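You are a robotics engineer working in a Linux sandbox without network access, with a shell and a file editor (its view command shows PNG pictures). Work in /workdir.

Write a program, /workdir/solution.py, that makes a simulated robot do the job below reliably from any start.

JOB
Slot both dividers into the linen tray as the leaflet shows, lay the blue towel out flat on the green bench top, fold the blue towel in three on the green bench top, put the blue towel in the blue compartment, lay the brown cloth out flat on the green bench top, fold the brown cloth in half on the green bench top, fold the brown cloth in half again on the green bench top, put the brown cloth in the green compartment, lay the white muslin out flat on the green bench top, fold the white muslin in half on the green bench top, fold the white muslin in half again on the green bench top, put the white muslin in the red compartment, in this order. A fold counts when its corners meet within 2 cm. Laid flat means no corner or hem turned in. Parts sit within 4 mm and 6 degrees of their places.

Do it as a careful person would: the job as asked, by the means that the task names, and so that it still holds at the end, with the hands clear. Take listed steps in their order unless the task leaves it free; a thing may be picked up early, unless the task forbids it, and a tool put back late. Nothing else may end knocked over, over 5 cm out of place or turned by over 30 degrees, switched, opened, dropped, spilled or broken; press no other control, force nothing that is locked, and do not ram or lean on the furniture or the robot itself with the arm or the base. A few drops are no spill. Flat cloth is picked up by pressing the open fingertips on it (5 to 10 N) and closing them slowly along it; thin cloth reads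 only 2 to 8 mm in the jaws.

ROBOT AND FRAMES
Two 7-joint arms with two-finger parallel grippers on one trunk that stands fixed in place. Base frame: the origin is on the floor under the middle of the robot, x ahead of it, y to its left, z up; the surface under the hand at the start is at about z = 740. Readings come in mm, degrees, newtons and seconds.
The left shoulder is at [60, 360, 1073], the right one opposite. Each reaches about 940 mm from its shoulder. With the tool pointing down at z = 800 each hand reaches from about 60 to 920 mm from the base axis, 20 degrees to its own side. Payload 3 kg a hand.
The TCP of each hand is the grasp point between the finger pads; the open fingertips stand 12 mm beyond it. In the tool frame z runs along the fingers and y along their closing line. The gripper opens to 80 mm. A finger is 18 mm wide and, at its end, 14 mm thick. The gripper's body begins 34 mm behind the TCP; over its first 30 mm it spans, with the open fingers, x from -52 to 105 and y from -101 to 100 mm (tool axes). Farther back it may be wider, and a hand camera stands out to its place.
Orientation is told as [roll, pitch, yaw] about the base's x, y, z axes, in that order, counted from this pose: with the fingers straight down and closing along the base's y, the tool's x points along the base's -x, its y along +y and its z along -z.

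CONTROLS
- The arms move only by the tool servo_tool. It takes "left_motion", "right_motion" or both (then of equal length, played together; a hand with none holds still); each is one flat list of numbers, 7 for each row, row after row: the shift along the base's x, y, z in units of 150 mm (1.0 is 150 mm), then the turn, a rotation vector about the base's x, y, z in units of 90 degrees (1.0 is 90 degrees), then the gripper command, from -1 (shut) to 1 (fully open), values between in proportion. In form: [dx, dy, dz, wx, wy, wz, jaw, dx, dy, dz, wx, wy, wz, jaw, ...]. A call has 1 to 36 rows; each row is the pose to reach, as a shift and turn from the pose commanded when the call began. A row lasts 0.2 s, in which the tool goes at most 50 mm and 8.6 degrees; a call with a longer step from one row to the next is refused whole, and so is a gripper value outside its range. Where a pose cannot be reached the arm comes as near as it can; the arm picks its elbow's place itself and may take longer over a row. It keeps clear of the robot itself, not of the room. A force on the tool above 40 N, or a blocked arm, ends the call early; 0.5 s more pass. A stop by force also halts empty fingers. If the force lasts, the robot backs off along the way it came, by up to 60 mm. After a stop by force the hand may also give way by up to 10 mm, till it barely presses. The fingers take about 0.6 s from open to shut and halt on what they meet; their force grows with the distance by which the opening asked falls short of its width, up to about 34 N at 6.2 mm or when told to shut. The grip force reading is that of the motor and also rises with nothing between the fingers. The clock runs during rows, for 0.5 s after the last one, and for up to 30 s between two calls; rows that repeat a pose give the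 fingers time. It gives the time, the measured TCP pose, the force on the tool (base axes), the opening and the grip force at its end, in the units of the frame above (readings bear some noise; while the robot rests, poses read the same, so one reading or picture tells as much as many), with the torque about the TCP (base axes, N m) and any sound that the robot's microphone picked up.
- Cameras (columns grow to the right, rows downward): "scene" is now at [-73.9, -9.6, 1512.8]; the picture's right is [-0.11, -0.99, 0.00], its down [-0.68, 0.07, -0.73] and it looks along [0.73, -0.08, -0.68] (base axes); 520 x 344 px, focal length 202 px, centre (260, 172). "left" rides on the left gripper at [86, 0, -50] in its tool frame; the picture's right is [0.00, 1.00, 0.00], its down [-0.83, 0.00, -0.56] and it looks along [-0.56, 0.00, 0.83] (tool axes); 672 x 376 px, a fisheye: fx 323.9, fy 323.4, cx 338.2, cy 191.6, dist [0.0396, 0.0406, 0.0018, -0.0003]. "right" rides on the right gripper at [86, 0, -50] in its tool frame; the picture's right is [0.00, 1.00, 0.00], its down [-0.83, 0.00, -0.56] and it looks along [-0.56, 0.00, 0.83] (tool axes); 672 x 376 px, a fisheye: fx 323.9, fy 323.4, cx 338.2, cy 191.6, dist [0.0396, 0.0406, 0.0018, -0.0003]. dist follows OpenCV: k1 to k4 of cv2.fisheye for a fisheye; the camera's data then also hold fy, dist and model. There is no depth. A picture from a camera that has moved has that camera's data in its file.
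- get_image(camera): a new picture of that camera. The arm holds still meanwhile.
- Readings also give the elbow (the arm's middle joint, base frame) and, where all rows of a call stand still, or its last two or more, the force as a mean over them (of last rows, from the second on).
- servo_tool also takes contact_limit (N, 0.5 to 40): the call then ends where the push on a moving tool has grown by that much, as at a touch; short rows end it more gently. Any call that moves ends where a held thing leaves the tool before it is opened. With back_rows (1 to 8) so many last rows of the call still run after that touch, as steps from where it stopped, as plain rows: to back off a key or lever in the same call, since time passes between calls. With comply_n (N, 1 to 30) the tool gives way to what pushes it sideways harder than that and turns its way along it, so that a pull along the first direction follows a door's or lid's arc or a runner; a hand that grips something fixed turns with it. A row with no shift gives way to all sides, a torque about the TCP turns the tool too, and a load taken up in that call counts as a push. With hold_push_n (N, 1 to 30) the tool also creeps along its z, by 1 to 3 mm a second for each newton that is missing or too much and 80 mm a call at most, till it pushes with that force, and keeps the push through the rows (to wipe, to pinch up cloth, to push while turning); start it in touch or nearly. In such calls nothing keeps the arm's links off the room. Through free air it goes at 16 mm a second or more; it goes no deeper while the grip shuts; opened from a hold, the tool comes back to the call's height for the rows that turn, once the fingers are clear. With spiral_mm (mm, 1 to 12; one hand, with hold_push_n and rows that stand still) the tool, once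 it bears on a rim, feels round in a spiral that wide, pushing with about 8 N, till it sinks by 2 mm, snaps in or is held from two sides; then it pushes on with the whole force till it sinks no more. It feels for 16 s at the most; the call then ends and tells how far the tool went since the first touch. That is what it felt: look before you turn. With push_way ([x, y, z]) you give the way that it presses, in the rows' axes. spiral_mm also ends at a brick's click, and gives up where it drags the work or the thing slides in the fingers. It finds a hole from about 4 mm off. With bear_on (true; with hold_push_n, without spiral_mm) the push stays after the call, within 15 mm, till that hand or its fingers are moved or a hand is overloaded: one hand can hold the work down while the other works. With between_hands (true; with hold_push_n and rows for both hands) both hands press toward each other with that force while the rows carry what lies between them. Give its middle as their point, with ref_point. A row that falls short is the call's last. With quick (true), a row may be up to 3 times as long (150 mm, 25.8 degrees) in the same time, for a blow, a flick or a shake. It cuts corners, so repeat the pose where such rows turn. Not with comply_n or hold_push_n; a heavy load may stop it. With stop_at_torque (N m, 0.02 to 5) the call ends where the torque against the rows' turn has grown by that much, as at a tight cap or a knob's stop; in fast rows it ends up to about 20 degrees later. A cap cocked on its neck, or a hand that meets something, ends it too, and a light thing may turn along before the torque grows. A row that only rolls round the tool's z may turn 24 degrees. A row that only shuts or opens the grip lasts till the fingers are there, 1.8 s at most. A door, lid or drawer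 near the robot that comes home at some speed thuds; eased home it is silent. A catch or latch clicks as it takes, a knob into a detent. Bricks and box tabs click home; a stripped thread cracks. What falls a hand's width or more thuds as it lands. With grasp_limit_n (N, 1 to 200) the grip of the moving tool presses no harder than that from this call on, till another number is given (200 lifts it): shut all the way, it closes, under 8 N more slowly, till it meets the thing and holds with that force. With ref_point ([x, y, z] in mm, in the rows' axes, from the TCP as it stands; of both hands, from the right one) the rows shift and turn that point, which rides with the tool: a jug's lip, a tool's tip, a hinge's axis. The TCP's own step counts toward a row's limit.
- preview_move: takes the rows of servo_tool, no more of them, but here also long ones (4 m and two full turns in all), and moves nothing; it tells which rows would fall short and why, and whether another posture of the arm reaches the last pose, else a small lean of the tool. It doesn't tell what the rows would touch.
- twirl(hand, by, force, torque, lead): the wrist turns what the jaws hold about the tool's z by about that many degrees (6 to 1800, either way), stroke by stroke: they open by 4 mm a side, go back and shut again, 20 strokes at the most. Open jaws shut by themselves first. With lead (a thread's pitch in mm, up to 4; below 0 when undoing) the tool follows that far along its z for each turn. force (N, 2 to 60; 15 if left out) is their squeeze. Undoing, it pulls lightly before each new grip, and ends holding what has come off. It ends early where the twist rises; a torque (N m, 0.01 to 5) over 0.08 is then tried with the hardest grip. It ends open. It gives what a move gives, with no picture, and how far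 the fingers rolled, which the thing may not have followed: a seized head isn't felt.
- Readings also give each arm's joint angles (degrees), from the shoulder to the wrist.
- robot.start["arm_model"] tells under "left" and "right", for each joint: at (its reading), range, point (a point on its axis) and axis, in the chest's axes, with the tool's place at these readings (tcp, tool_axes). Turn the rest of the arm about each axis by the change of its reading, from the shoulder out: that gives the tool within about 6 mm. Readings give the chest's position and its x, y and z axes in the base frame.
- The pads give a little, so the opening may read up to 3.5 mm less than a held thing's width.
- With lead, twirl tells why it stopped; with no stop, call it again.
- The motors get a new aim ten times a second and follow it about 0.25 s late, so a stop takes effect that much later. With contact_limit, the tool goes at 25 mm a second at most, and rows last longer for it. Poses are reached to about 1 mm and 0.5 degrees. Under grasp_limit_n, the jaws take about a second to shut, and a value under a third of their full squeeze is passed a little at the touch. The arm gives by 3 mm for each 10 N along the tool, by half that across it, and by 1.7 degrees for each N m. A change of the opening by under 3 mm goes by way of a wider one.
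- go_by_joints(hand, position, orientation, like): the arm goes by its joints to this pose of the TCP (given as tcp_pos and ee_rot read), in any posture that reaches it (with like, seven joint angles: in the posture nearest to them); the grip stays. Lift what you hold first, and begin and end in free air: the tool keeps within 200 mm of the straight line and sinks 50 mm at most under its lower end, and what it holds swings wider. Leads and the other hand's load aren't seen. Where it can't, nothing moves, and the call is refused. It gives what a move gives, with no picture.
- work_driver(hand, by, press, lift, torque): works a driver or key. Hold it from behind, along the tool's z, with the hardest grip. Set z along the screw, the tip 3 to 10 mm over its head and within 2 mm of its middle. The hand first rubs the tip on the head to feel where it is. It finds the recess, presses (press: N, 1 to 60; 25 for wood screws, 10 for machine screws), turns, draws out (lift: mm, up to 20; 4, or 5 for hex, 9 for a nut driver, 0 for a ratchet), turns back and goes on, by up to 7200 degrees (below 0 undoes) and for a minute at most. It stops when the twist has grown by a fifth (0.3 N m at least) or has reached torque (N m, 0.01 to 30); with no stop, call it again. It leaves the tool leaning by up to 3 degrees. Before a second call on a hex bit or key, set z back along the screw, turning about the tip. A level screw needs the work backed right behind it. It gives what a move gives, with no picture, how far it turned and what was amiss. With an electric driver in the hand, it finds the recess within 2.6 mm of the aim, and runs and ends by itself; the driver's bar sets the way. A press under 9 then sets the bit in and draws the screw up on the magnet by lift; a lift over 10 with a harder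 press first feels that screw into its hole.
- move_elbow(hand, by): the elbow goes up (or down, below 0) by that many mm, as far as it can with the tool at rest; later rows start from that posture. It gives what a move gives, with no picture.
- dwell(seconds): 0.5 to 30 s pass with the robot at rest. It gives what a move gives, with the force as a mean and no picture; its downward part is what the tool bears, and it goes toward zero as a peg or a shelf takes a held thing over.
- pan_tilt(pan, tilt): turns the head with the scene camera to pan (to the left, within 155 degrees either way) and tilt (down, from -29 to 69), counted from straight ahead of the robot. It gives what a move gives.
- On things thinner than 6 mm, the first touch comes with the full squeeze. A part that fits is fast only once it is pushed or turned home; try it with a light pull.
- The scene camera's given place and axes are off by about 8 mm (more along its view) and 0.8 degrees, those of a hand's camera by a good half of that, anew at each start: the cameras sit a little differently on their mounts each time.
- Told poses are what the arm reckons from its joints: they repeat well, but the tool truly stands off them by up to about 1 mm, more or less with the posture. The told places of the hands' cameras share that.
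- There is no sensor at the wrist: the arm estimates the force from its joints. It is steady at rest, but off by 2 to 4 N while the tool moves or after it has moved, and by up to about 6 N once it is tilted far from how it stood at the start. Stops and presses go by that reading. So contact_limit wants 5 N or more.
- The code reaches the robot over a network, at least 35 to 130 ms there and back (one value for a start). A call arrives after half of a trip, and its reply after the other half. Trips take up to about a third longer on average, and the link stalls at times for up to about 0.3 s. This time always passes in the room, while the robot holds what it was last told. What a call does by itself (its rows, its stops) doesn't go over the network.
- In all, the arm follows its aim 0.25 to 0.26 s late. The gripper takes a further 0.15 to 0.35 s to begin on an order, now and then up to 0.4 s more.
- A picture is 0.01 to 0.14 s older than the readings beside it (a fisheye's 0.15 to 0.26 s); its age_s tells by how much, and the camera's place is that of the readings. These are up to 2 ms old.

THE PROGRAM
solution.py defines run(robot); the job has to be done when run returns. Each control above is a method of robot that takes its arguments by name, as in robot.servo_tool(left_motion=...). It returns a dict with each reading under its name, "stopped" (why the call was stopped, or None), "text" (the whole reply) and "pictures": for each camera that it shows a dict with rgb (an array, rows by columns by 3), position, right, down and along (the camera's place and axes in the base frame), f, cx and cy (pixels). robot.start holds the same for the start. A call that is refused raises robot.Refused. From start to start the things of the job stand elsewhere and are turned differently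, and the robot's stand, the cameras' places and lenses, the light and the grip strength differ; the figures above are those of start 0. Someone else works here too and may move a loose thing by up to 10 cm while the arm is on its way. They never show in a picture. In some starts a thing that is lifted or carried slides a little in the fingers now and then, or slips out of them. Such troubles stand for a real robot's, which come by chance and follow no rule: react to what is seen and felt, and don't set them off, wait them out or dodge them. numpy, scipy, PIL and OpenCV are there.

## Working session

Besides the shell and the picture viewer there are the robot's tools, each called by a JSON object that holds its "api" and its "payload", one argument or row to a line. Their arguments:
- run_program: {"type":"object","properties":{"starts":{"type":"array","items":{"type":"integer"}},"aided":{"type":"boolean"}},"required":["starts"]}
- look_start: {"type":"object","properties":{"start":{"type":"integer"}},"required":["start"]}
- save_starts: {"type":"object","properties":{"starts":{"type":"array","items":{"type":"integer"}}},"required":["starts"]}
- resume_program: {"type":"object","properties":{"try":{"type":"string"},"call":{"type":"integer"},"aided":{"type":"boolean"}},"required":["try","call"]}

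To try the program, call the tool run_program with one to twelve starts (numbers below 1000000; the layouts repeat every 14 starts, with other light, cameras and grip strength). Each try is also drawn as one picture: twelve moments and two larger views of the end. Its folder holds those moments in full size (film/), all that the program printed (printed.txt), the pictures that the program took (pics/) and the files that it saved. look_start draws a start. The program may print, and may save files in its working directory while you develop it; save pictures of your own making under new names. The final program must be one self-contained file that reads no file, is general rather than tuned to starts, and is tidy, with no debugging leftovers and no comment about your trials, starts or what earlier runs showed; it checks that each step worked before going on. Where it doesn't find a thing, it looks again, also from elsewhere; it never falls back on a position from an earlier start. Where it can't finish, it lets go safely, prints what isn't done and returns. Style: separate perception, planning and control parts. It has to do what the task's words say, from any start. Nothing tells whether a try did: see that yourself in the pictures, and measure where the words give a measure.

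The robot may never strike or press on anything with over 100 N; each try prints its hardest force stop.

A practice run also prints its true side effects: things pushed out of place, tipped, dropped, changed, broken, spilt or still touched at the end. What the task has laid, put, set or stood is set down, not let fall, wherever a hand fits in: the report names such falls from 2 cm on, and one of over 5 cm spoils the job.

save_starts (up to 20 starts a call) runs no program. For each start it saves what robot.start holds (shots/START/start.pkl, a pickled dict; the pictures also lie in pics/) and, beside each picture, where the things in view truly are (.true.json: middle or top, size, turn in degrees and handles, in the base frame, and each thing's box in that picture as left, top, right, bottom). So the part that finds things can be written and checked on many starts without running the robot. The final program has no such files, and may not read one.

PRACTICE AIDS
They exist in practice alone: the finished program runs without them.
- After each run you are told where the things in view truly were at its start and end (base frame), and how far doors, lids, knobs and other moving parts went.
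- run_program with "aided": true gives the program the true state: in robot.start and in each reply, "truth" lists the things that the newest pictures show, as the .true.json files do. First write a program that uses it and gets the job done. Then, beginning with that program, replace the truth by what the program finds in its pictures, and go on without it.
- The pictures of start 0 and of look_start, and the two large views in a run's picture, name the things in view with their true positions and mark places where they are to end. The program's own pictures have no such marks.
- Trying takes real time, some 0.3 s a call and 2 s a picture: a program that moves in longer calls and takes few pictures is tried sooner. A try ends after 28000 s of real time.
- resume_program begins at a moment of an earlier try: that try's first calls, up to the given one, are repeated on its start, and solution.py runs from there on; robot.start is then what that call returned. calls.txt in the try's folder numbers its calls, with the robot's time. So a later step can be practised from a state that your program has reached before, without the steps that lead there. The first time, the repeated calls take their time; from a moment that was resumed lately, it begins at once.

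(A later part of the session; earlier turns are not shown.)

```bash
cd /workdir; ls; wc -l dev/p*.py
```

```text
__pycache__
dev
dev_023
dev_029
dev_030
dev_031
ds
pics
runs
shots
sim
solution.py
start0
v
    68 dev/p0_head.py
    68 dev/p1_geom.py
   197 dev/p2a_view.py
   173 dev/p2b_tray.py
   136 dev/p2c_cloth.py
   124 dev/p2d_panel.py
   206 dev/p3a_pose.py
   219 dev/p3b_cloth.py
   163 dev/p3c_fold.py
   148 dev/p4a_arms.py
    84 dev/p4b_handling.py
   145 dev/p5a_job.py
   409 dev/p5b_cloth.py
  2140 total
```

```bash
cd /workdir; cat dev/p0_head.py dev/p1_geom.py dev/p2a_view.py
```

```text
"""Fit the dividers into the linen tray, then spread, fold and stow three cloths.

Lengths are in mm, angles in degrees, forces in N; places are in the robot's base frame.
The file has four parts: geometry, perception, planning and control. The job follows them.
"""
import itertools
from dataclasses import dataclass, replace
from functools import partial

import cv2
import numpy as np
from scipy import ndimage
from scipy.optimize import least_squares
from scipy.spatial.transform import Rotation

# The robot
HANDS = ("left", "right")
SIDE = {"left": 1.0, "right": -1.0}
SHOULDER = {"left": np.array([60.0, 360.0, 1073.0]), "right": np.array([60.0, -360.0, 1073.0])}
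WRIST_REACH, WRIST_BEHIND_TCP, WRIST_ASIDE = 715.0, 207.0, 88.0
WRIST_TURN = (-203.0, 113.0)
FINGERTIP, FULLY_OPEN = 12.0, 80.0
GRIPPER_UNDERSIDE = [(x, y, -34.0) for x, half in ((-52, 60), (0, 101), (105, 60)) for y in (-half, half)]
HAND_BALLS = np.array([(0, -70, -62, 36), (0, 70, -62, 36), (0, 0, -70, 52), (75, -35, -60, 36),
                       (75, 35, -60, 36), (0, 0, -140, 58), (0, 0, -215, 62)], float)
CAMERA_IN_TOOL, CAMERA_SQUINT = np.array([86.0, 0.0, -50.0]), 34.0

# The bench, the tray and its dividers
BENCH_Z, BENCH_WIDTH, BENCH_RIM = 740.0, 1176.0, 12.0
BACK_LIMIT = 960.0
TRAY_HALF, TRAY_INNER_HALF = 186.0, 178.0
TRAY_FLOOR_Z, TRAY_RIM_Z = BENCH_Z + 6.0, BENCH_Z + 40.0
PATCH_NEAR, PATCH_FAR = 12.0, 171.0
COMPARTMENT_MIDDLE = 91.5
DIVIDER_THICKNESS, DIVIDER_HEIGHT = 10.0, 42.0


@dataclass(frozen=True)
class Divider:
    """A divider, its place in the tray's frame, and where along it the fingers may hold it."""
    name: str
    length: float
    place: tuple
    turn: float
    holds: tuple


DIVIDERS = (Divider("long divider", 354.0, (0.0, 0.0), 0.0, (28.0, -28.0)),
            Divider("short divider", 171.0, (0.0, COMPARTMENT_MIDDLE), 90.0, (0, 25, -25, 45, -45)))


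@dataclass(frozen=True)
class Cloth:
    """A cloth and its place in the tray's frame. Each fold takes its front so far over its depth."""
    name: str
    colour: str
    size: tuple
    folds: tuple
    compartment: str
    place: tuple


CLOTHS = (Cloth("blue towel", "blue", (415.0, 297.0), (0.675, 1.0), "blue", (0.0, -COMPARTMENT_MIDDLE)),
          Cloth("brown cloth", "brown", (277.0, 277.0), (1.0, 1.0), "green",
                (COMPARTMENT_MIDDLE, COMPARTMENT_MIDDLE)),
          Cloth("white muslin", "white", (277.0, 277.0), (1.0, 1.0), "red",
                (-COMPARTMENT_MIDDLE, COMPARTMENT_MIDDLE)))
CLOTH_COLOURS = tuple(cloth.colour for cloth in CLOTHS)


# ----------------------------------------------------------------------------------------------
# Geometry
# ----------------------------------------------------------------------------------------------

UP = np.array([0.0, 0.0, 1.0])
FINGERS_DOWN = np.diag([-1.0, 1.0, -1.0])


def unit(v):
    v = np.asarray(v, float)
    return v / max(np.linalg.norm(v), 1e-9)


def heading(degrees):
    return np.array([np.cos(np.radians(degrees)), np.sin(np.radians(degrees))])


def bearing(v):
    return float(np.degrees(np.arctan2(v[1], v[0])))


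def left_of(v):
    return np.array([-v[1], v[0]])


def wrap(angle, period=360.0):
    return (angle + period / 2) % period - period / 2


def dist(a, b):
    return float(np.linalg.norm(np.asarray(a, float) - np.asarray(b, float)))


def logistic(odds):
    return float(1 / (1 + np.exp(-odds)))


def at_height(xy, z):
    xy = np.asarray(xy, float)
    return np.concatenate([xy[..., :2], np.full(xy.shape[:-1] + (1,), z)], axis=-1)


def rotation(vector_degrees):
    return Rotation.from_rotvec(np.asarray(vector_degrees, float), degrees=True).as_matrix()


def fit_line(points):
    """The middle of the points, and their direction from the first toward the last."""
    middle = points.mean(axis=0)
    direction = np.linalg.svd(points - middle, full_matrices=False)[2][0]
    return middle, direction if direction @ (points[-1] - points[0]) >= 0 else -direction


@dataclass
class Frame:
    """A place and a turn in the plane of the bench."""
    origin: np.ndarray
    yaw: float

    def world(self, local):
        local, x = np.asarray(local, float), heading(self.yaw)
        return self.origin + local[..., :1] * x + local[..., 1:2] * left_of(x)

    def local(self, world):
        x = heading(self.yaw)
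        return (np.asarray(world, float)[..., :2] - self.origin) @ np.array([x, left_of(x)]).T


# ----------------------------------------------------------------------------------------------
# Perception
# ----------------------------------------------------------------------------------------------

# Colours as log(red/green), log(blue/green), counted from the green of the bench top.
TINT = {"bench": (0.0, 0.0), "wood": (0.40, -0.34), "red patch": (0.92, -0.05),
        "green patch": (-0.26, -0.28), "blue patch": (-0.21, 0.45),
        "blue": (-0.17, 0.41), "brown": (0.43, -0.33), "white": (0.17, 0.04)}


class Camera:
    """What has been learnt of a camera: the errors of its told pose, and its colour cast.

    `mount` holds a shift and a turn in the camera's axes, then the arm's tilt about x and y.
    """
    MOUNT_SPREAD = (4.0, 4.0, 4.0, 0.45, 0.45, 0.45, 0.3, 0.3)

    def __init__(self):
        self.mount = np.zeros(8)
        self.bench_chroma = np.zeros(2)

    def learn_cast(self, view):
        self.bench_chroma = np.zeros(2)
        rgb, shown = view.sample(Grid(550, 1000, -450, 450, 4.0).points(BENCH_Z))
        tints, commonest = view.tint(rgb[shown]), np.array([-0.19, -0.10])
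        for radius in (0.2, 0.12, 0.08, 0.06):
            near = np.linalg.norm(tints - commonest, axis=1) < radius
            if near.sum() > 50:
                commonest = np.median(tints[near], axis=0)
        self.bench_chroma = commonest


class View:
    """One picture, and the mapping between it and the room."""

    def __init__(self, picture, camera, opening=None):
        self.picture, self.camera = picture, camera
        self.told_axes = Rotation.from_matrix(
            np.array([picture[k] for k in ("right", "down", "along")], float).T).as_matrix()
        self.rgb = np.asarray(picture["rgb"], np.float32)
        self.free = self._outside_fingers(opening)

    @property
    def position(self):
        return self.picture["position"] + self.told_axes @ self.camera.mount[:3]

    def _pixels(self, in_camera):
        p = self.picture
        radius = np.maximum(np.hypot(in_camera[..., 0], in_camera[..., 1]), 1e-9)
        angle = np.minimum(np.arctan2(radius, in_camera[..., 2]), 1.5)
        if p.get("model") == "fisheye":
            bent = angle * np.polyval(list(p["dist"])[::-1] + [1.0], angle ** 2)
        else:
            bent = np.tan(angle)
        focal = np.array([p["f"], p.get("fy", p["f"])])
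        return in_camera[..., :2] * (bent / radius)[..., None] * focal + [p["cx"], p["cy"]]

    def project(self, points):
        mount = self.camera.mount
        axes = rotation([*mount[6:], 0.0]) @ self.told_axes @ rotation(mount[3:6])
        return self._pixels((points - self.position) @ axes) - 0.5

    def slid_to(self, points, z):
        """Where the lines of sight through these points cross a height."""
        rays = points - self.position
        return self.position + rays * (z - self.position[2]) / rays[..., 2:]

    def _outside_fingers(self, opening):
        free = np.ones(self.rgb.shape[:2], np.uint8)
        if opening is not None:
            camera_axes = np.array([[0, 1, 0], [-0.83, 0, -0.56], [-0.56, 0, 0.83]]).T
            for side in (-1, 1):
                box = [(x, side * (opening / 2 + y), z) for x in (-16, 16)
                       for y, z in ((-8, 16), (22, 16), (42, -36), (-8, -36))]
                outline = self._pixels((np.array(box) - CAMERA_IN_TOOL) @ camera_axes)
                cv2.fillConvexPoly(free, cv2.convexHull(outline.astype(np.int32)), 0)
        free[[0, -1], :] = free[:, [0, -1]] = 0
        return free

    def sample(self, points):
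        """Colours at a 2-D array of points in the room, and which of them the picture shows."""
        x, y = np.moveaxis(self.project(points).astype(np.float32), -1, 0)
        return (cv2.remap(self.rgb, x, y, cv2.INTER_LINEAR),
                cv2.remap(self.free, x, y, cv2.INTER_NEAREST) > 0)

    def tint(self, rgb):
        """Colour ratios, which are much the same in light and in shade."""
        log = np.log(rgb + 4.0)
        return log[..., ::2] - log[..., 1:2] - self.camera.bench_chroma

    def mismatch(self, rgb, name):
        """How far colours are from a named one. Overexposure makes it paler."""
        fullness = np.where(rgb.max(axis=-1, keepdims=True) > 248, 0.7, 1.0)
        return np.linalg.norm(self.tint(rgb) - fullness * TINT[name], axis=-1)

    def coloured(self, points, name, tolerance):
        rgb, shown = self.sample(points)
        return shown & (self.mismatch(cv2.blur(rgb, (3, 3)), name) < tolerance)


class Grid:
    """A level raster: rows run along x, columns along y."""

    def __init__(self, x0, x1, y0, y1, step):
        self.first, self.step = np.array([x0, y0], float), step
        self.xy = np.stack(np.meshgrid(np.arange(x0, x1, step), np.arange(y0, y1, step),
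                                       indexing="ij"), axis=-1).astype(float)

    @classmethod
    def around(cls, xy, half, step):
        return cls(xy[0] - half, xy[0] + half, xy[1] - half, xy[1] + half, step)

    def points(self, z):
        return at_height(self.xy, z)

    def at(self, raster, xy):
        cell = np.moveaxis((np.asarray(xy) - self.first) / self.step, -1, 0)
        return ndimage.map_coordinates(raster.astype(np.float32), cell, order=1)


def blobs(mask, least=1):
    """The connected parts of a mask, largest first."""
    count, labels, stats, _ = cv2.connectedComponentsWithStats(mask.astype(np.uint8))
    order = 1 + np.argsort(-stats[1:count, cv2.CC_STAT_AREA])
    return [labels == i for i in order if stats[i, cv2.CC_STAT_AREA] >= least]


def opened(mask, size):
    disc = cv2.getStructuringElement(cv2.MORPH_ELLIPSE, (size, size))
    return cv2.morphologyEx(mask.astype(np.uint8), cv2.MORPH_OPEN, disc) > 0


def find_edges(view, points, outward, inside, outside, search):
    """Look along `outward` from each point for the step between two colours.

    Gives which points have such a step, and the pixels of those steps.
    """
    pixel = np.median(np.linalg.norm(points - view.position, axis=1)) / view.picture["f"]
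    offsets = np.arange(-search - 3 * pixel, search + 3 * pixel, pixel / 4)
    lines = points[:, None] + offsets[:, None] * outward[:, None]
    rgb, shown = view.sample(lines)
    change = np.subtract(TINT[outside], TINT[inside])
    share = (view.tint(rgb) - TINT[inside]) @ change / (change @ change)
    slope = ndimage.gaussian_filter1d(np.clip(share, -0.2, 1.2), 4, axis=1, order=1)
    rows = np.arange(len(points))
    peak = 10 + np.argmax(slope[:, 10:-10], axis=1)
    before, after = rgb[rows, peak - 10], rgb[rows, peak + 10]
    found = (shown[rows, peak - 10] & shown[rows, peak + 10]
             & (view.mismatch(before, inside) < 0.22) & (view.mismatch(after, outside) < 0.35))
    across = rgb[rows[:, None], peak[:, None] + np.arange(-10, 11)] - before[:, None]
    step = after - before
    mixed = np.einsum("nkc,nc->nk", across, step) / (np.sum(step ** 2, axis=1)[:, None] + 1e-6)
    where = offsets[peak] + (0.5 - mixed).sum(axis=1) * pixel / 4
    found &= np.abs(where - offsets[peak]) < 1.5 * pixel
    return found, view.project(points + where[:, None] * outward)[found]


def along_edges(edges, spacing):
    """Points on (start, end) edges with their normals, which point to the edge's right."""
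    points, normals = [], []
    for start, end in np.asarray(edges, float):
        count = max(int(dist(start, end) / spacing), 2)
        points += list(start + np.linspace(0.06, 0.94, count)[:, None] * (end - start))
        normals += [-left_of(unit(end - start))] * count
    return np.array(points), np.array(normals)


def box_edges(x0, x1, y0, y1):
    corners = [(x0, y0), (x1, y0), (x1, y1), (x0, y1)]
    return list(zip(corners, corners[1:] + corners[:1]))


class EdgeMatch:
    """Points of a model's edges, paired with the edges that one view shows."""

    def __init__(self, view, frame, z, local, normals, inside, outside, search):
        self.view, self.z, self.local, self.pixels, self.normals = view, z, local[:0], None, None
        if len(local) == 0:
            return
        points = at_height(frame.world(local), z)
        outward = at_height(frame.world(normals) - frame.origin, 0.0)
        found, self.pixels = find_edges(view, points, outward, inside, outside, search)
        tangent = view.project(points + np.cross(UP, outward)) - view.project(points)
        tangent = tangent[found] / np.linalg.norm(tangent[found], axis=1, keepdims=True)
        self.local, self.normals = local[found], tangent[:, ::-1] * [1, -1]

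    def errors(self, frame):
        if len(self.local) == 0:
            return np.zeros(0)
        pixels = self.view.project(at_height(frame.world(self.local), self.z))
        return np.sum((pixels - self.pixels) * self.normals, axis=1)


def robust_fit(errors, start, scale):
    return least_squares(errors, start, loss="cauchy", f_scale=scale, max_nfev=25).x
```

```bash
cd /workdir; cat dev/p2b_tray.py dev/p3a_pose.py
```

```text
# The tray's frame: x runs from the red compartment to the green one, the blue one lies at -y.
PATCHES = {"red patch": (-PATCH_FAR, -PATCH_NEAR, PATCH_NEAR, PATCH_FAR),
           "green patch": (PATCH_NEAR, PATCH_FAR, PATCH_NEAR, PATCH_FAR),
           "blue patch": (-PATCH_FAR, PATCH_FAR, -PATCH_FAR, -PATCH_NEAR)}


def spot_tray(view):
    """The tray's rough frame from two neighbouring floor patches, or None."""
    grid = Grid(400, 1200, -1000, 700, 4.0)
    points = grid.points(TRAY_FLOOR_Z)
    middles = {}
    for name, (x0, x1, y0, y1) in PATCHES.items():
        least = 0.4 * (x1 - x0) * (y1 - y0) / grid.step ** 2
        parts = blobs(opened(view.coloured(points, name, 0.2), 3), least)
        middles[name] = [grid.xy[part].mean(axis=0) for part in parts]
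    for other, direction in (("green patch", 0.0), ("blue patch", -63.4)):
        apart = COMPARTMENT_MIDDLE * (2.0 if other == "green patch" else np.sqrt(5.0))
        for red, middle in itertools.product(middles["red patch"], middles[other]):
            if abs(dist(red, middle) - apart) < 30:
                turned = Frame(red, bearing(middle - red) - direction)
                return Frame(turned.world([COMPARTMENT_MIDDLE, -COMPARTMENT_MIDDLE]), turned.yaw)
    return None


def match_tray(view, tray, search):
    eye = tray.local(view.position)
    wall_share = (TRAY_RIM_Z - TRAY_FLOOR_Z) / (view.position[2] - TRAY_FLOOR_Z)
    matches = []
    for name, box in PATCHES.items():
        local, normals = along_edges(box_edges(*box), 9.0)
        beyond = local + 2.0 * normals
        clear = np.abs(beyond + wall_share * (eye - beyond)).max(axis=1) < TRAY_INNER_HALF
        matches.append(EdgeMatch(view, tray, TRAY_FLOOR_Z, local[clear], normals[clear],
                                 name, "wood", search))
    return matches


def spot_bench(view):
    """The frame at the near left corner of the green top, x pointing away; or None."""
    grid = Grid(350, 950, -500, 900, 3.0)
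    parts = blobs(opened(view.coloured(grid.points(BENCH_Z), "bench", 0.085), 3), 4000)
    if not parts:
        return None
    green = grid.xy[parts[0]]

    def corner(yaw):
        turned = Frame(np.zeros(2), yaw)
        local = turned.local(green)
        near, left = np.percentile(local[:, 0], 0.2), np.percentile(local[:, 1], 99.9)
        return np.sum(local[:, 0] < near + 15), Frame(turned.world([near, left]), yaw)

    return max(map(corner, np.arange(-20, 20.1, 0.5)), key=lambda c: c[0])[1]


def match_bench(view, bench, search):
    local, normals = along_edges([((0, 0), (0, -1100)), ((550, 0), (0, 0))], 12.0)
    near = np.linalg.norm(bench.world(local) - view.position[:2], axis=1) < 550
    return [EdgeMatch(view, bench, BENCH_Z, local[near], normals[near], "bench", "wood", search)]


def calibrate(views, cameras, tray, bench):
    """Fit the cameras' mounts, the tray and the bench to the edges in many views.

    The mounts are written into `cameras`. Also gives the median error in pixels.
    """
    mount_spread = np.tile(Camera.MOUNT_SPREAD, len(cameras))

    def unpack(p):
        for camera, mount in zip(cameras, np.split(p[6:], len(cameras))):
            camera.mount = mount
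        return Frame(p[0:2], p[2]), Frame(p[3:5], p[5])

    def errors(p):
        tray, bench = unpack(p)
        return np.concatenate([m.errors(tray) for m in on_tray]
                              + [m.errors(bench) for m in on_bench] + [0.3 * p[6:] / mount_spread])

    p = np.concatenate([tray.origin, [tray.yaw], bench.origin, [bench.yaw]]
                       + [camera.mount for camera in cameras])
    for search in (20.0, 8.0, 3.0):
        tray, bench = unpack(p)
        on_tray = [m for view in views for m in match_tray(view, tray, search)]
        on_bench = [m for view in views for m in match_bench(view, bench, search)]
        p = robust_fit(errors, p, search / 8)
    return (*unpack(p), float(np.median(np.abs(errors(p)))))


def fit_frame(frame, match, least):
    """Refine a frame by the edges that `match(frame, search)` finds; None if too few agree."""
    for search in (14.0, 14.0, 6.0, 2.5):
        matches, start = match(frame, search), np.append(frame.origin, frame.yaw)

        def errors(p):
            return np.concatenate([m.errors(Frame(p[:2], p[2])) for m in matches]
                                  + [0.2 * (p - start)])

        p = robust_fit(errors, start, search / 6)
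        frame = Frame(p[:2], p[2])
    return frame if np.sum(np.abs(errors(p)) < 1.2) >= least else None


def find_tray(view):
    rough = spot_tray(view)
    return rough and fit_frame(rough, lambda frame, search: match_tray(view, frame, search), 60)


def spot_divider(views, divider, tray, bench):
    """The rough frame of a divider that stands on the bench, x along it; or None."""
    grid = Grid(500, 1100, -900, 600, 3.0)
    points = grid.points(BENCH_Z + DIVIDER_HEIGHT / 2)
    on_bench = bench.local(grid.xy)
    wood = (on_bench[..., 0] > 4) & (on_bench[..., 1] < -4) & (on_bench[..., 1] > 4 - BENCH_WIDTH)
    seen = np.zeros_like(wood)
    for view in views:
        shown = view.sample(points)[1]
        for z in (BENCH_Z, TRAY_RIM_Z):
            shown &= np.abs(tray.local(view.slid_to(points, z))).max(axis=-1) > TRAY_HALF + 4
        wood &= view.coloured(points, "wood", 0.25) | ~shown
        seen |= shown
    wood &= seen
    half, best = divider.length / 2, (0.6, None)
    offsets = Grid.around((0, 0), 3 * (half // 3 + 14) + 1.5, 3.0).xy + 1.5
    for yaw in np.arange(-90, 90, 2.0):
        along, across = np.abs(np.moveaxis(Frame(np.zeros(2), yaw).local(offsets), -1, 0))
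        core = (along < half) & (across < 3.5)
        flanks = (along < half) & (np.abs(across - 27) < 4)
        ends = (np.abs(along - half - 26) < 10) & (across < 5)
        kernel = core / core.sum() - flanks / flanks.sum() - ends / ends.sum()
        score = cv2.filter2D(wood.astype(np.float32), -1, kernel, borderType=cv2.BORDER_CONSTANT)
        if score.max() > best[0]:
            best = score.max(), Frame(grid.xy[score > score.max() - 0.005].mean(axis=0), yaw)
    return best[1]


def match_divider(view, divider, frame, search):
    """Match the outline of a standing divider: of each face the lower edge if it is in sight."""
    half, thin = divider.length / 2, DIVIDER_THICKNESS / 2
    eye, matches = frame.local(view.position), []
    for edge in box_edges(-half, half, -thin, thin):
        is_end = dist(*edge) <= DIVIDER_THICKNESS
        local, normals = along_edges([edge], 1.0 if is_end else 6.0)
        keep = np.abs(local[:, 1]) < 3 if is_end else np.abs(local[:, 0]) > 16
        z = BENCH_Z if (eye - local[0]) @ normals[0] > 0 else BENCH_Z + DIVIDER_HEIGHT
        matches.append(EdgeMatch(view, frame, z, local[keep], normals[keep], "wood", "bench", search))
    return matches


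def find_divider(view, divider, tray, bench):
    """The exact frame of a standing divider, from a view from above it; or None."""
    rough = spot_divider([view], divider, tray, bench)
    frame = rough and fit_frame(rough, lambda f, search: match_divider(view, divider, f, search),
                                divider.length / 8)
    if frame and any(len(end.local) >= 3 for end in match_divider(view, divider, frame, 2.5)[1::2]):
        return frame
    return None


def sits_in_slots(view, divider, tray):
    """Whether the divider's top stands where it should, seen from the red compartment's side.

    Both of its halves must hide the floor patch behind them, and no more of it than they should.
    """
    frame = Frame(tray.world(divider.place), tray.yaw + divider.turn)
    along = np.outer((-1, 1), np.linspace(0.15, 0.33, 12) * divider.length)

    def patch_seen(across):
        local = np.stack([along, np.full_like(along, across)], axis=-1)
        rgb, shown = view.sample(at_height(frame.world(local), TRAY_FLOOR_Z + DIVIDER_HEIGHT))
        return np.mean(shown & (view.mismatch(rgb, "green patch" if divider.turn else "blue patch") < 0.25), axis=1)

    return patch_seen(0.0).max() < 0.3 and patch_seen(-DIVIDER_THICKNESS - 1).min() > 0.5


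# ----------------------------------------------------------------------------------------------
# Planning
# ----------------------------------------------------------------------------------------------

@dataclass(frozen=True, eq=False)
class Pose:
    """A hand's pose and opening.

    At yaw 0 the fingers close along y and the camera is on the robot's side of them. `lean` is
    the level direction in which the fingers point; its length is their angle from the vertical.
    """
    position: np.ndarray
    yaw: float = 0.0
    lean: tuple = (0.0, 0.0)
    opening: float = FULLY_OPEN

    @classmethod
    def from_vector(cls, v):
        return cls(np.array(v[:3]), float(v[3]), np.array(v[4:6]), float(v[6]))

    @classmethod
    def from_axes(cls, position, axes, near_yaw, opening):
        fingers = axes[:, 2]
        lean = unit(fingers[:2]) * np.degrees(np.arccos(np.clip(-fingers[2], -1, 1)))
        upright = rotation([-lean[1], lean[0], 0.0]) @ axes
        yaw = near_yaw + wrap(bearing(-upright[:, 0]) - near_yaw)
        return cls(np.array(position, float), yaw, lean, opening)

    @property
    def vector(self):
        return np.concatenate([self.position, [self.yaw], self.lean, [self.opening]])

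    @property
    def axes(self):
        return rotation([self.lean[1], -self.lean[0], 0]) @ rotation([0, 0, self.yaw]) @ FINGERS_DOWN

    @property
    def xy(self):
        return np.asarray(self.position[:2], float)

    def but(self, **changes):
        return replace(self, **changes)

    def toward(self, other, share):
        return Pose.from_vector(self.vector + share * (other.vector - self.vector))

    def at_z(self, z):
        return self.but(position=at_height(self.position, z))

    def shifted(self, xy=(0.0, 0.0), up=0.0):
        return self.but(position=self.position + np.append(xy, up))


def in_reach(hand, pose, margin=0.0):
    fingers = pose.axes[:, 2]
    to_shoulder = SHOULDER[hand] - pose.position + WRIST_BEHIND_TCP * fingers
    along = to_shoulder @ fingers
    across = np.linalg.norm(to_shoulder - along * fingers)
    return np.hypot(along, across - WRIST_ASIDE) <= WRIST_REACH - margin


def leant_to_reach(hand, pose, direction=None, most=45.0, margin=0.0):
    """The pose with the least extra lean that brings it within reach, or None."""
    direction = unit(pose.xy - SHOULDER[hand][:2] if direction is None else direction)
    for angle in np.arange(0.0, most + 0.1, 2.5):
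        leant = pose.but(lean=pose.lean + angle * direction)
        if in_reach(hand, leant, margin):
            return leant
    return None


def drawn_into_reach(hand, pose):
    """The pose, moved level toward the shoulder as far as need be."""
    step = 5.0 * unit(SHOULDER[hand][:2] - pose.xy)
    moved = (pose.shifted(i * step) for i in range(80))
    return next((p for p in moved if in_reach(hand, p, margin=3.0)), pose)


def yaw_range(hand, xy):
    """The least and the greatest yaw that the wrist allows at a place."""
    return np.sort(bearing(xy - SHOULDER[hand][:2]) + SIDE[hand] * np.array(WRIST_TURN))


def jaw_yaws(hand, xy, yaw):
    """The usable yaws that close the fingers along the same line as `yaw`."""
    low, high = yaw_range(hand, xy)
    return [float(y) for y in wrap(yaw, 180.0) + np.arange(-360, 361, 180) if low <= y <= high]


def jaw_yaw(hand, xy, yaw, liked):
    return min(jaw_yaws(hand, xy, yaw), key=lambda y: abs(y - liked))


def underside(pose):
    """The corners of the gripper's body on the fingers' side."""
    return pose.position + np.array(GRIPPER_UNDERSIDE) @ pose.axes.T


def clearance(poses):
    """The least distance between the two hands."""
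    left, right = (poses[hand].position + HAND_BALLS[:, :3] @ poses[hand].axes.T for hand in HANDS)
    radii = HAND_BALLS[:, 3]
    return (np.linalg.norm(left[:, None] - right, axis=2) - radii[:, None] - radii).min()


def kept_apart(poses, margin=45.0):
    """The two poses, moved away from each other as far as need be."""
    step = 6.0 * unit(poses["left"].xy - poses["right"].xy + [0.0, 1.0])
    for _ in range(40):
        if clearance(poses) >= margin:
            break
        poses = {hand: drawn_into_reach(hand, pose.shifted(SIDE[hand] * step))
                 for hand, pose in poses.items()}
    return poses


def together(steps):
    """A list of poses by hand, as paths by hand."""
    return {hand: [step[hand] for step in steps] for hand in steps[0]}


def route(starts, goals, height):
    """Steps for both hands that keep them apart, and no lower than `height` on the way."""
    def raised(poses):
        return {hand: drawn_into_reach(hand, pose.at_z(max(pose.position[2], height)))
                for hand, pose in poses.items()}

    first, last = raised(starts), raised(goals)
    way = [{hand: first[hand].toward(last[hand], share).but(opening=goals[hand].opening)
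            for hand in HANDS} for share in np.linspace(0, 1, 8)]
    if min(map(clearance, way)) < 45:
        way = [kept_apart(step) for step in way]
    else:
        way = [way[-1]]
    steps = [first] + way + [last, goals]
    return [step for before, step in zip([starts] + steps, steps)
            if any(dist(before[hand].vector, step[hand].vector) > 1 for hand in HANDS)] or [goals]


def camera_pose(place, yaw, tilt):
    """The pose that puts the hand's camera there, looking `tilt` ahead of straight down."""
    pose = Pose(np.zeros(3), yaw, (tilt - CAMERA_SQUINT) * heading(yaw))
    return pose.but(position=np.asarray(place, float) - pose.axes @ CAMERA_IN_TOOL)


def survey_poses(tray, bench):
    """Pairs of poses from which the cameras see the tray and the bench's edges from many sides."""
    left = [((100, -90), 1050, -75, 34), ((100, -270), 1050, 100, 34), ((60, -370), 1100, -50, 34),
            ((120, -170), 910, -90, 20), ((-120, -170), 910, -90, 20)]
    right = [((-55, 245), 1030, -80, 34), ((-15, -165), 1040, 90, 29), ((45, 55), 1060, 150, 34),
             ((-95, 230), 920, 90, 20), ((-335, 230), 910, 90, 20)]
    return [{"left": camera_pose(at_height(bench.world(l[0]), l[1]), *l[2:]),
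             "right": camera_pose(at_height(tray.world(r[0]), r[1]), *r[2:])}
            for l, r in zip(left, right)]


def pose_above(xy, height, divider):
    """The right hand's pose for looking straight down, the picture's width along a divider."""
    return camera_pose(at_height(xy, BENCH_Z + height), 90.0 + divider.turn, 5.0)


def pose_beside(tray):
    """The right hand's pose for looking into the tray from over the red compartment's corner."""
    return camera_pose(at_height(tray.world((-130, 160)), BENCH_Z + 330), tray.yaw - 30, 30.0)


def divider_grasp(divider, frame):
    """The right hand's pose for taking a standing divider, or None.

    Where the divider is far, the hand leans across it; the fingers then tip it to their faces.
    """
    yaw = jaw_yaw("right", frame.origin, frame.yaw, 180.0 - divider.turn)
    across = left_of(heading(yaw))
    across *= np.sign(across @ (frame.origin - SHOULDER["right"][:2]))
    grasps = []
    for offset in divider.holds:
        upright = Pose(at_height(frame.origin + offset * heading(yaw), BENCH_Z + 33), yaw, opening=42.0)
        grasps.append(leant_to_reach("right", upright, across, most=32.5))
    return min(filter(None, grasps), key=lambda grasp: np.linalg.norm(grasp.lean), default=None)


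def divider_seat(divider, frame, grasp, tray):
    """The pose in which the divider, taken from `frame` by `grasp`, stands in its slots."""
    yaw = jaw_yaw("right", tray.world(divider.place), tray.yaw + divider.turn, grasp.yaw)
    xy = tray.world(divider.place) + (grasp.xy - frame.origin) @ heading(grasp.yaw) * heading(yaw)
    return Pose(at_height(xy, grasp.position[2] + TRAY_FLOOR_Z - BENCH_Z), yaw, opening=0.0)


def insertion_path(divider, seat, tray):
    """From over the slots to where both ends of the divider are level between the walls.

    The divider is hardly shorter than the gap. So one end is dipped in first and kept against its
    wall till the other is in: the long divider's heavier end, the short one's at the long divider.
    On the way down it weaves a little, so that an end which meets a rib drops into the slot.
    """
    first = unit(tray.origin - seat.xy) @ heading(seat.yaw) > 0
    ahead = heading(seat.yaw) * (1.0 if first else -1.0)
    rim = TRAY_RIM_Z - TRAY_FLOOR_Z + (4.0 if divider.turn else 1.0)
    marks = [(-3.0, 0.0, rim + 22, 3.2)]
    marks += [(np.interp(up, (-6, -1, 2), (4.5, 4.0, -3.0)), 2.0 * (-1) ** k, rim + up, 3.2)
              for k, up in enumerate(np.arange(13.0, -14.0, -2.0))]
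    marks += [(3.0, 0.0, rim - 16, 0.0)]
    return [seat.shifted(along * ahead + across * left_of(ahead), up).but(lean=-tilt * ahead)
            for along, across, up, tilt in marks]
```

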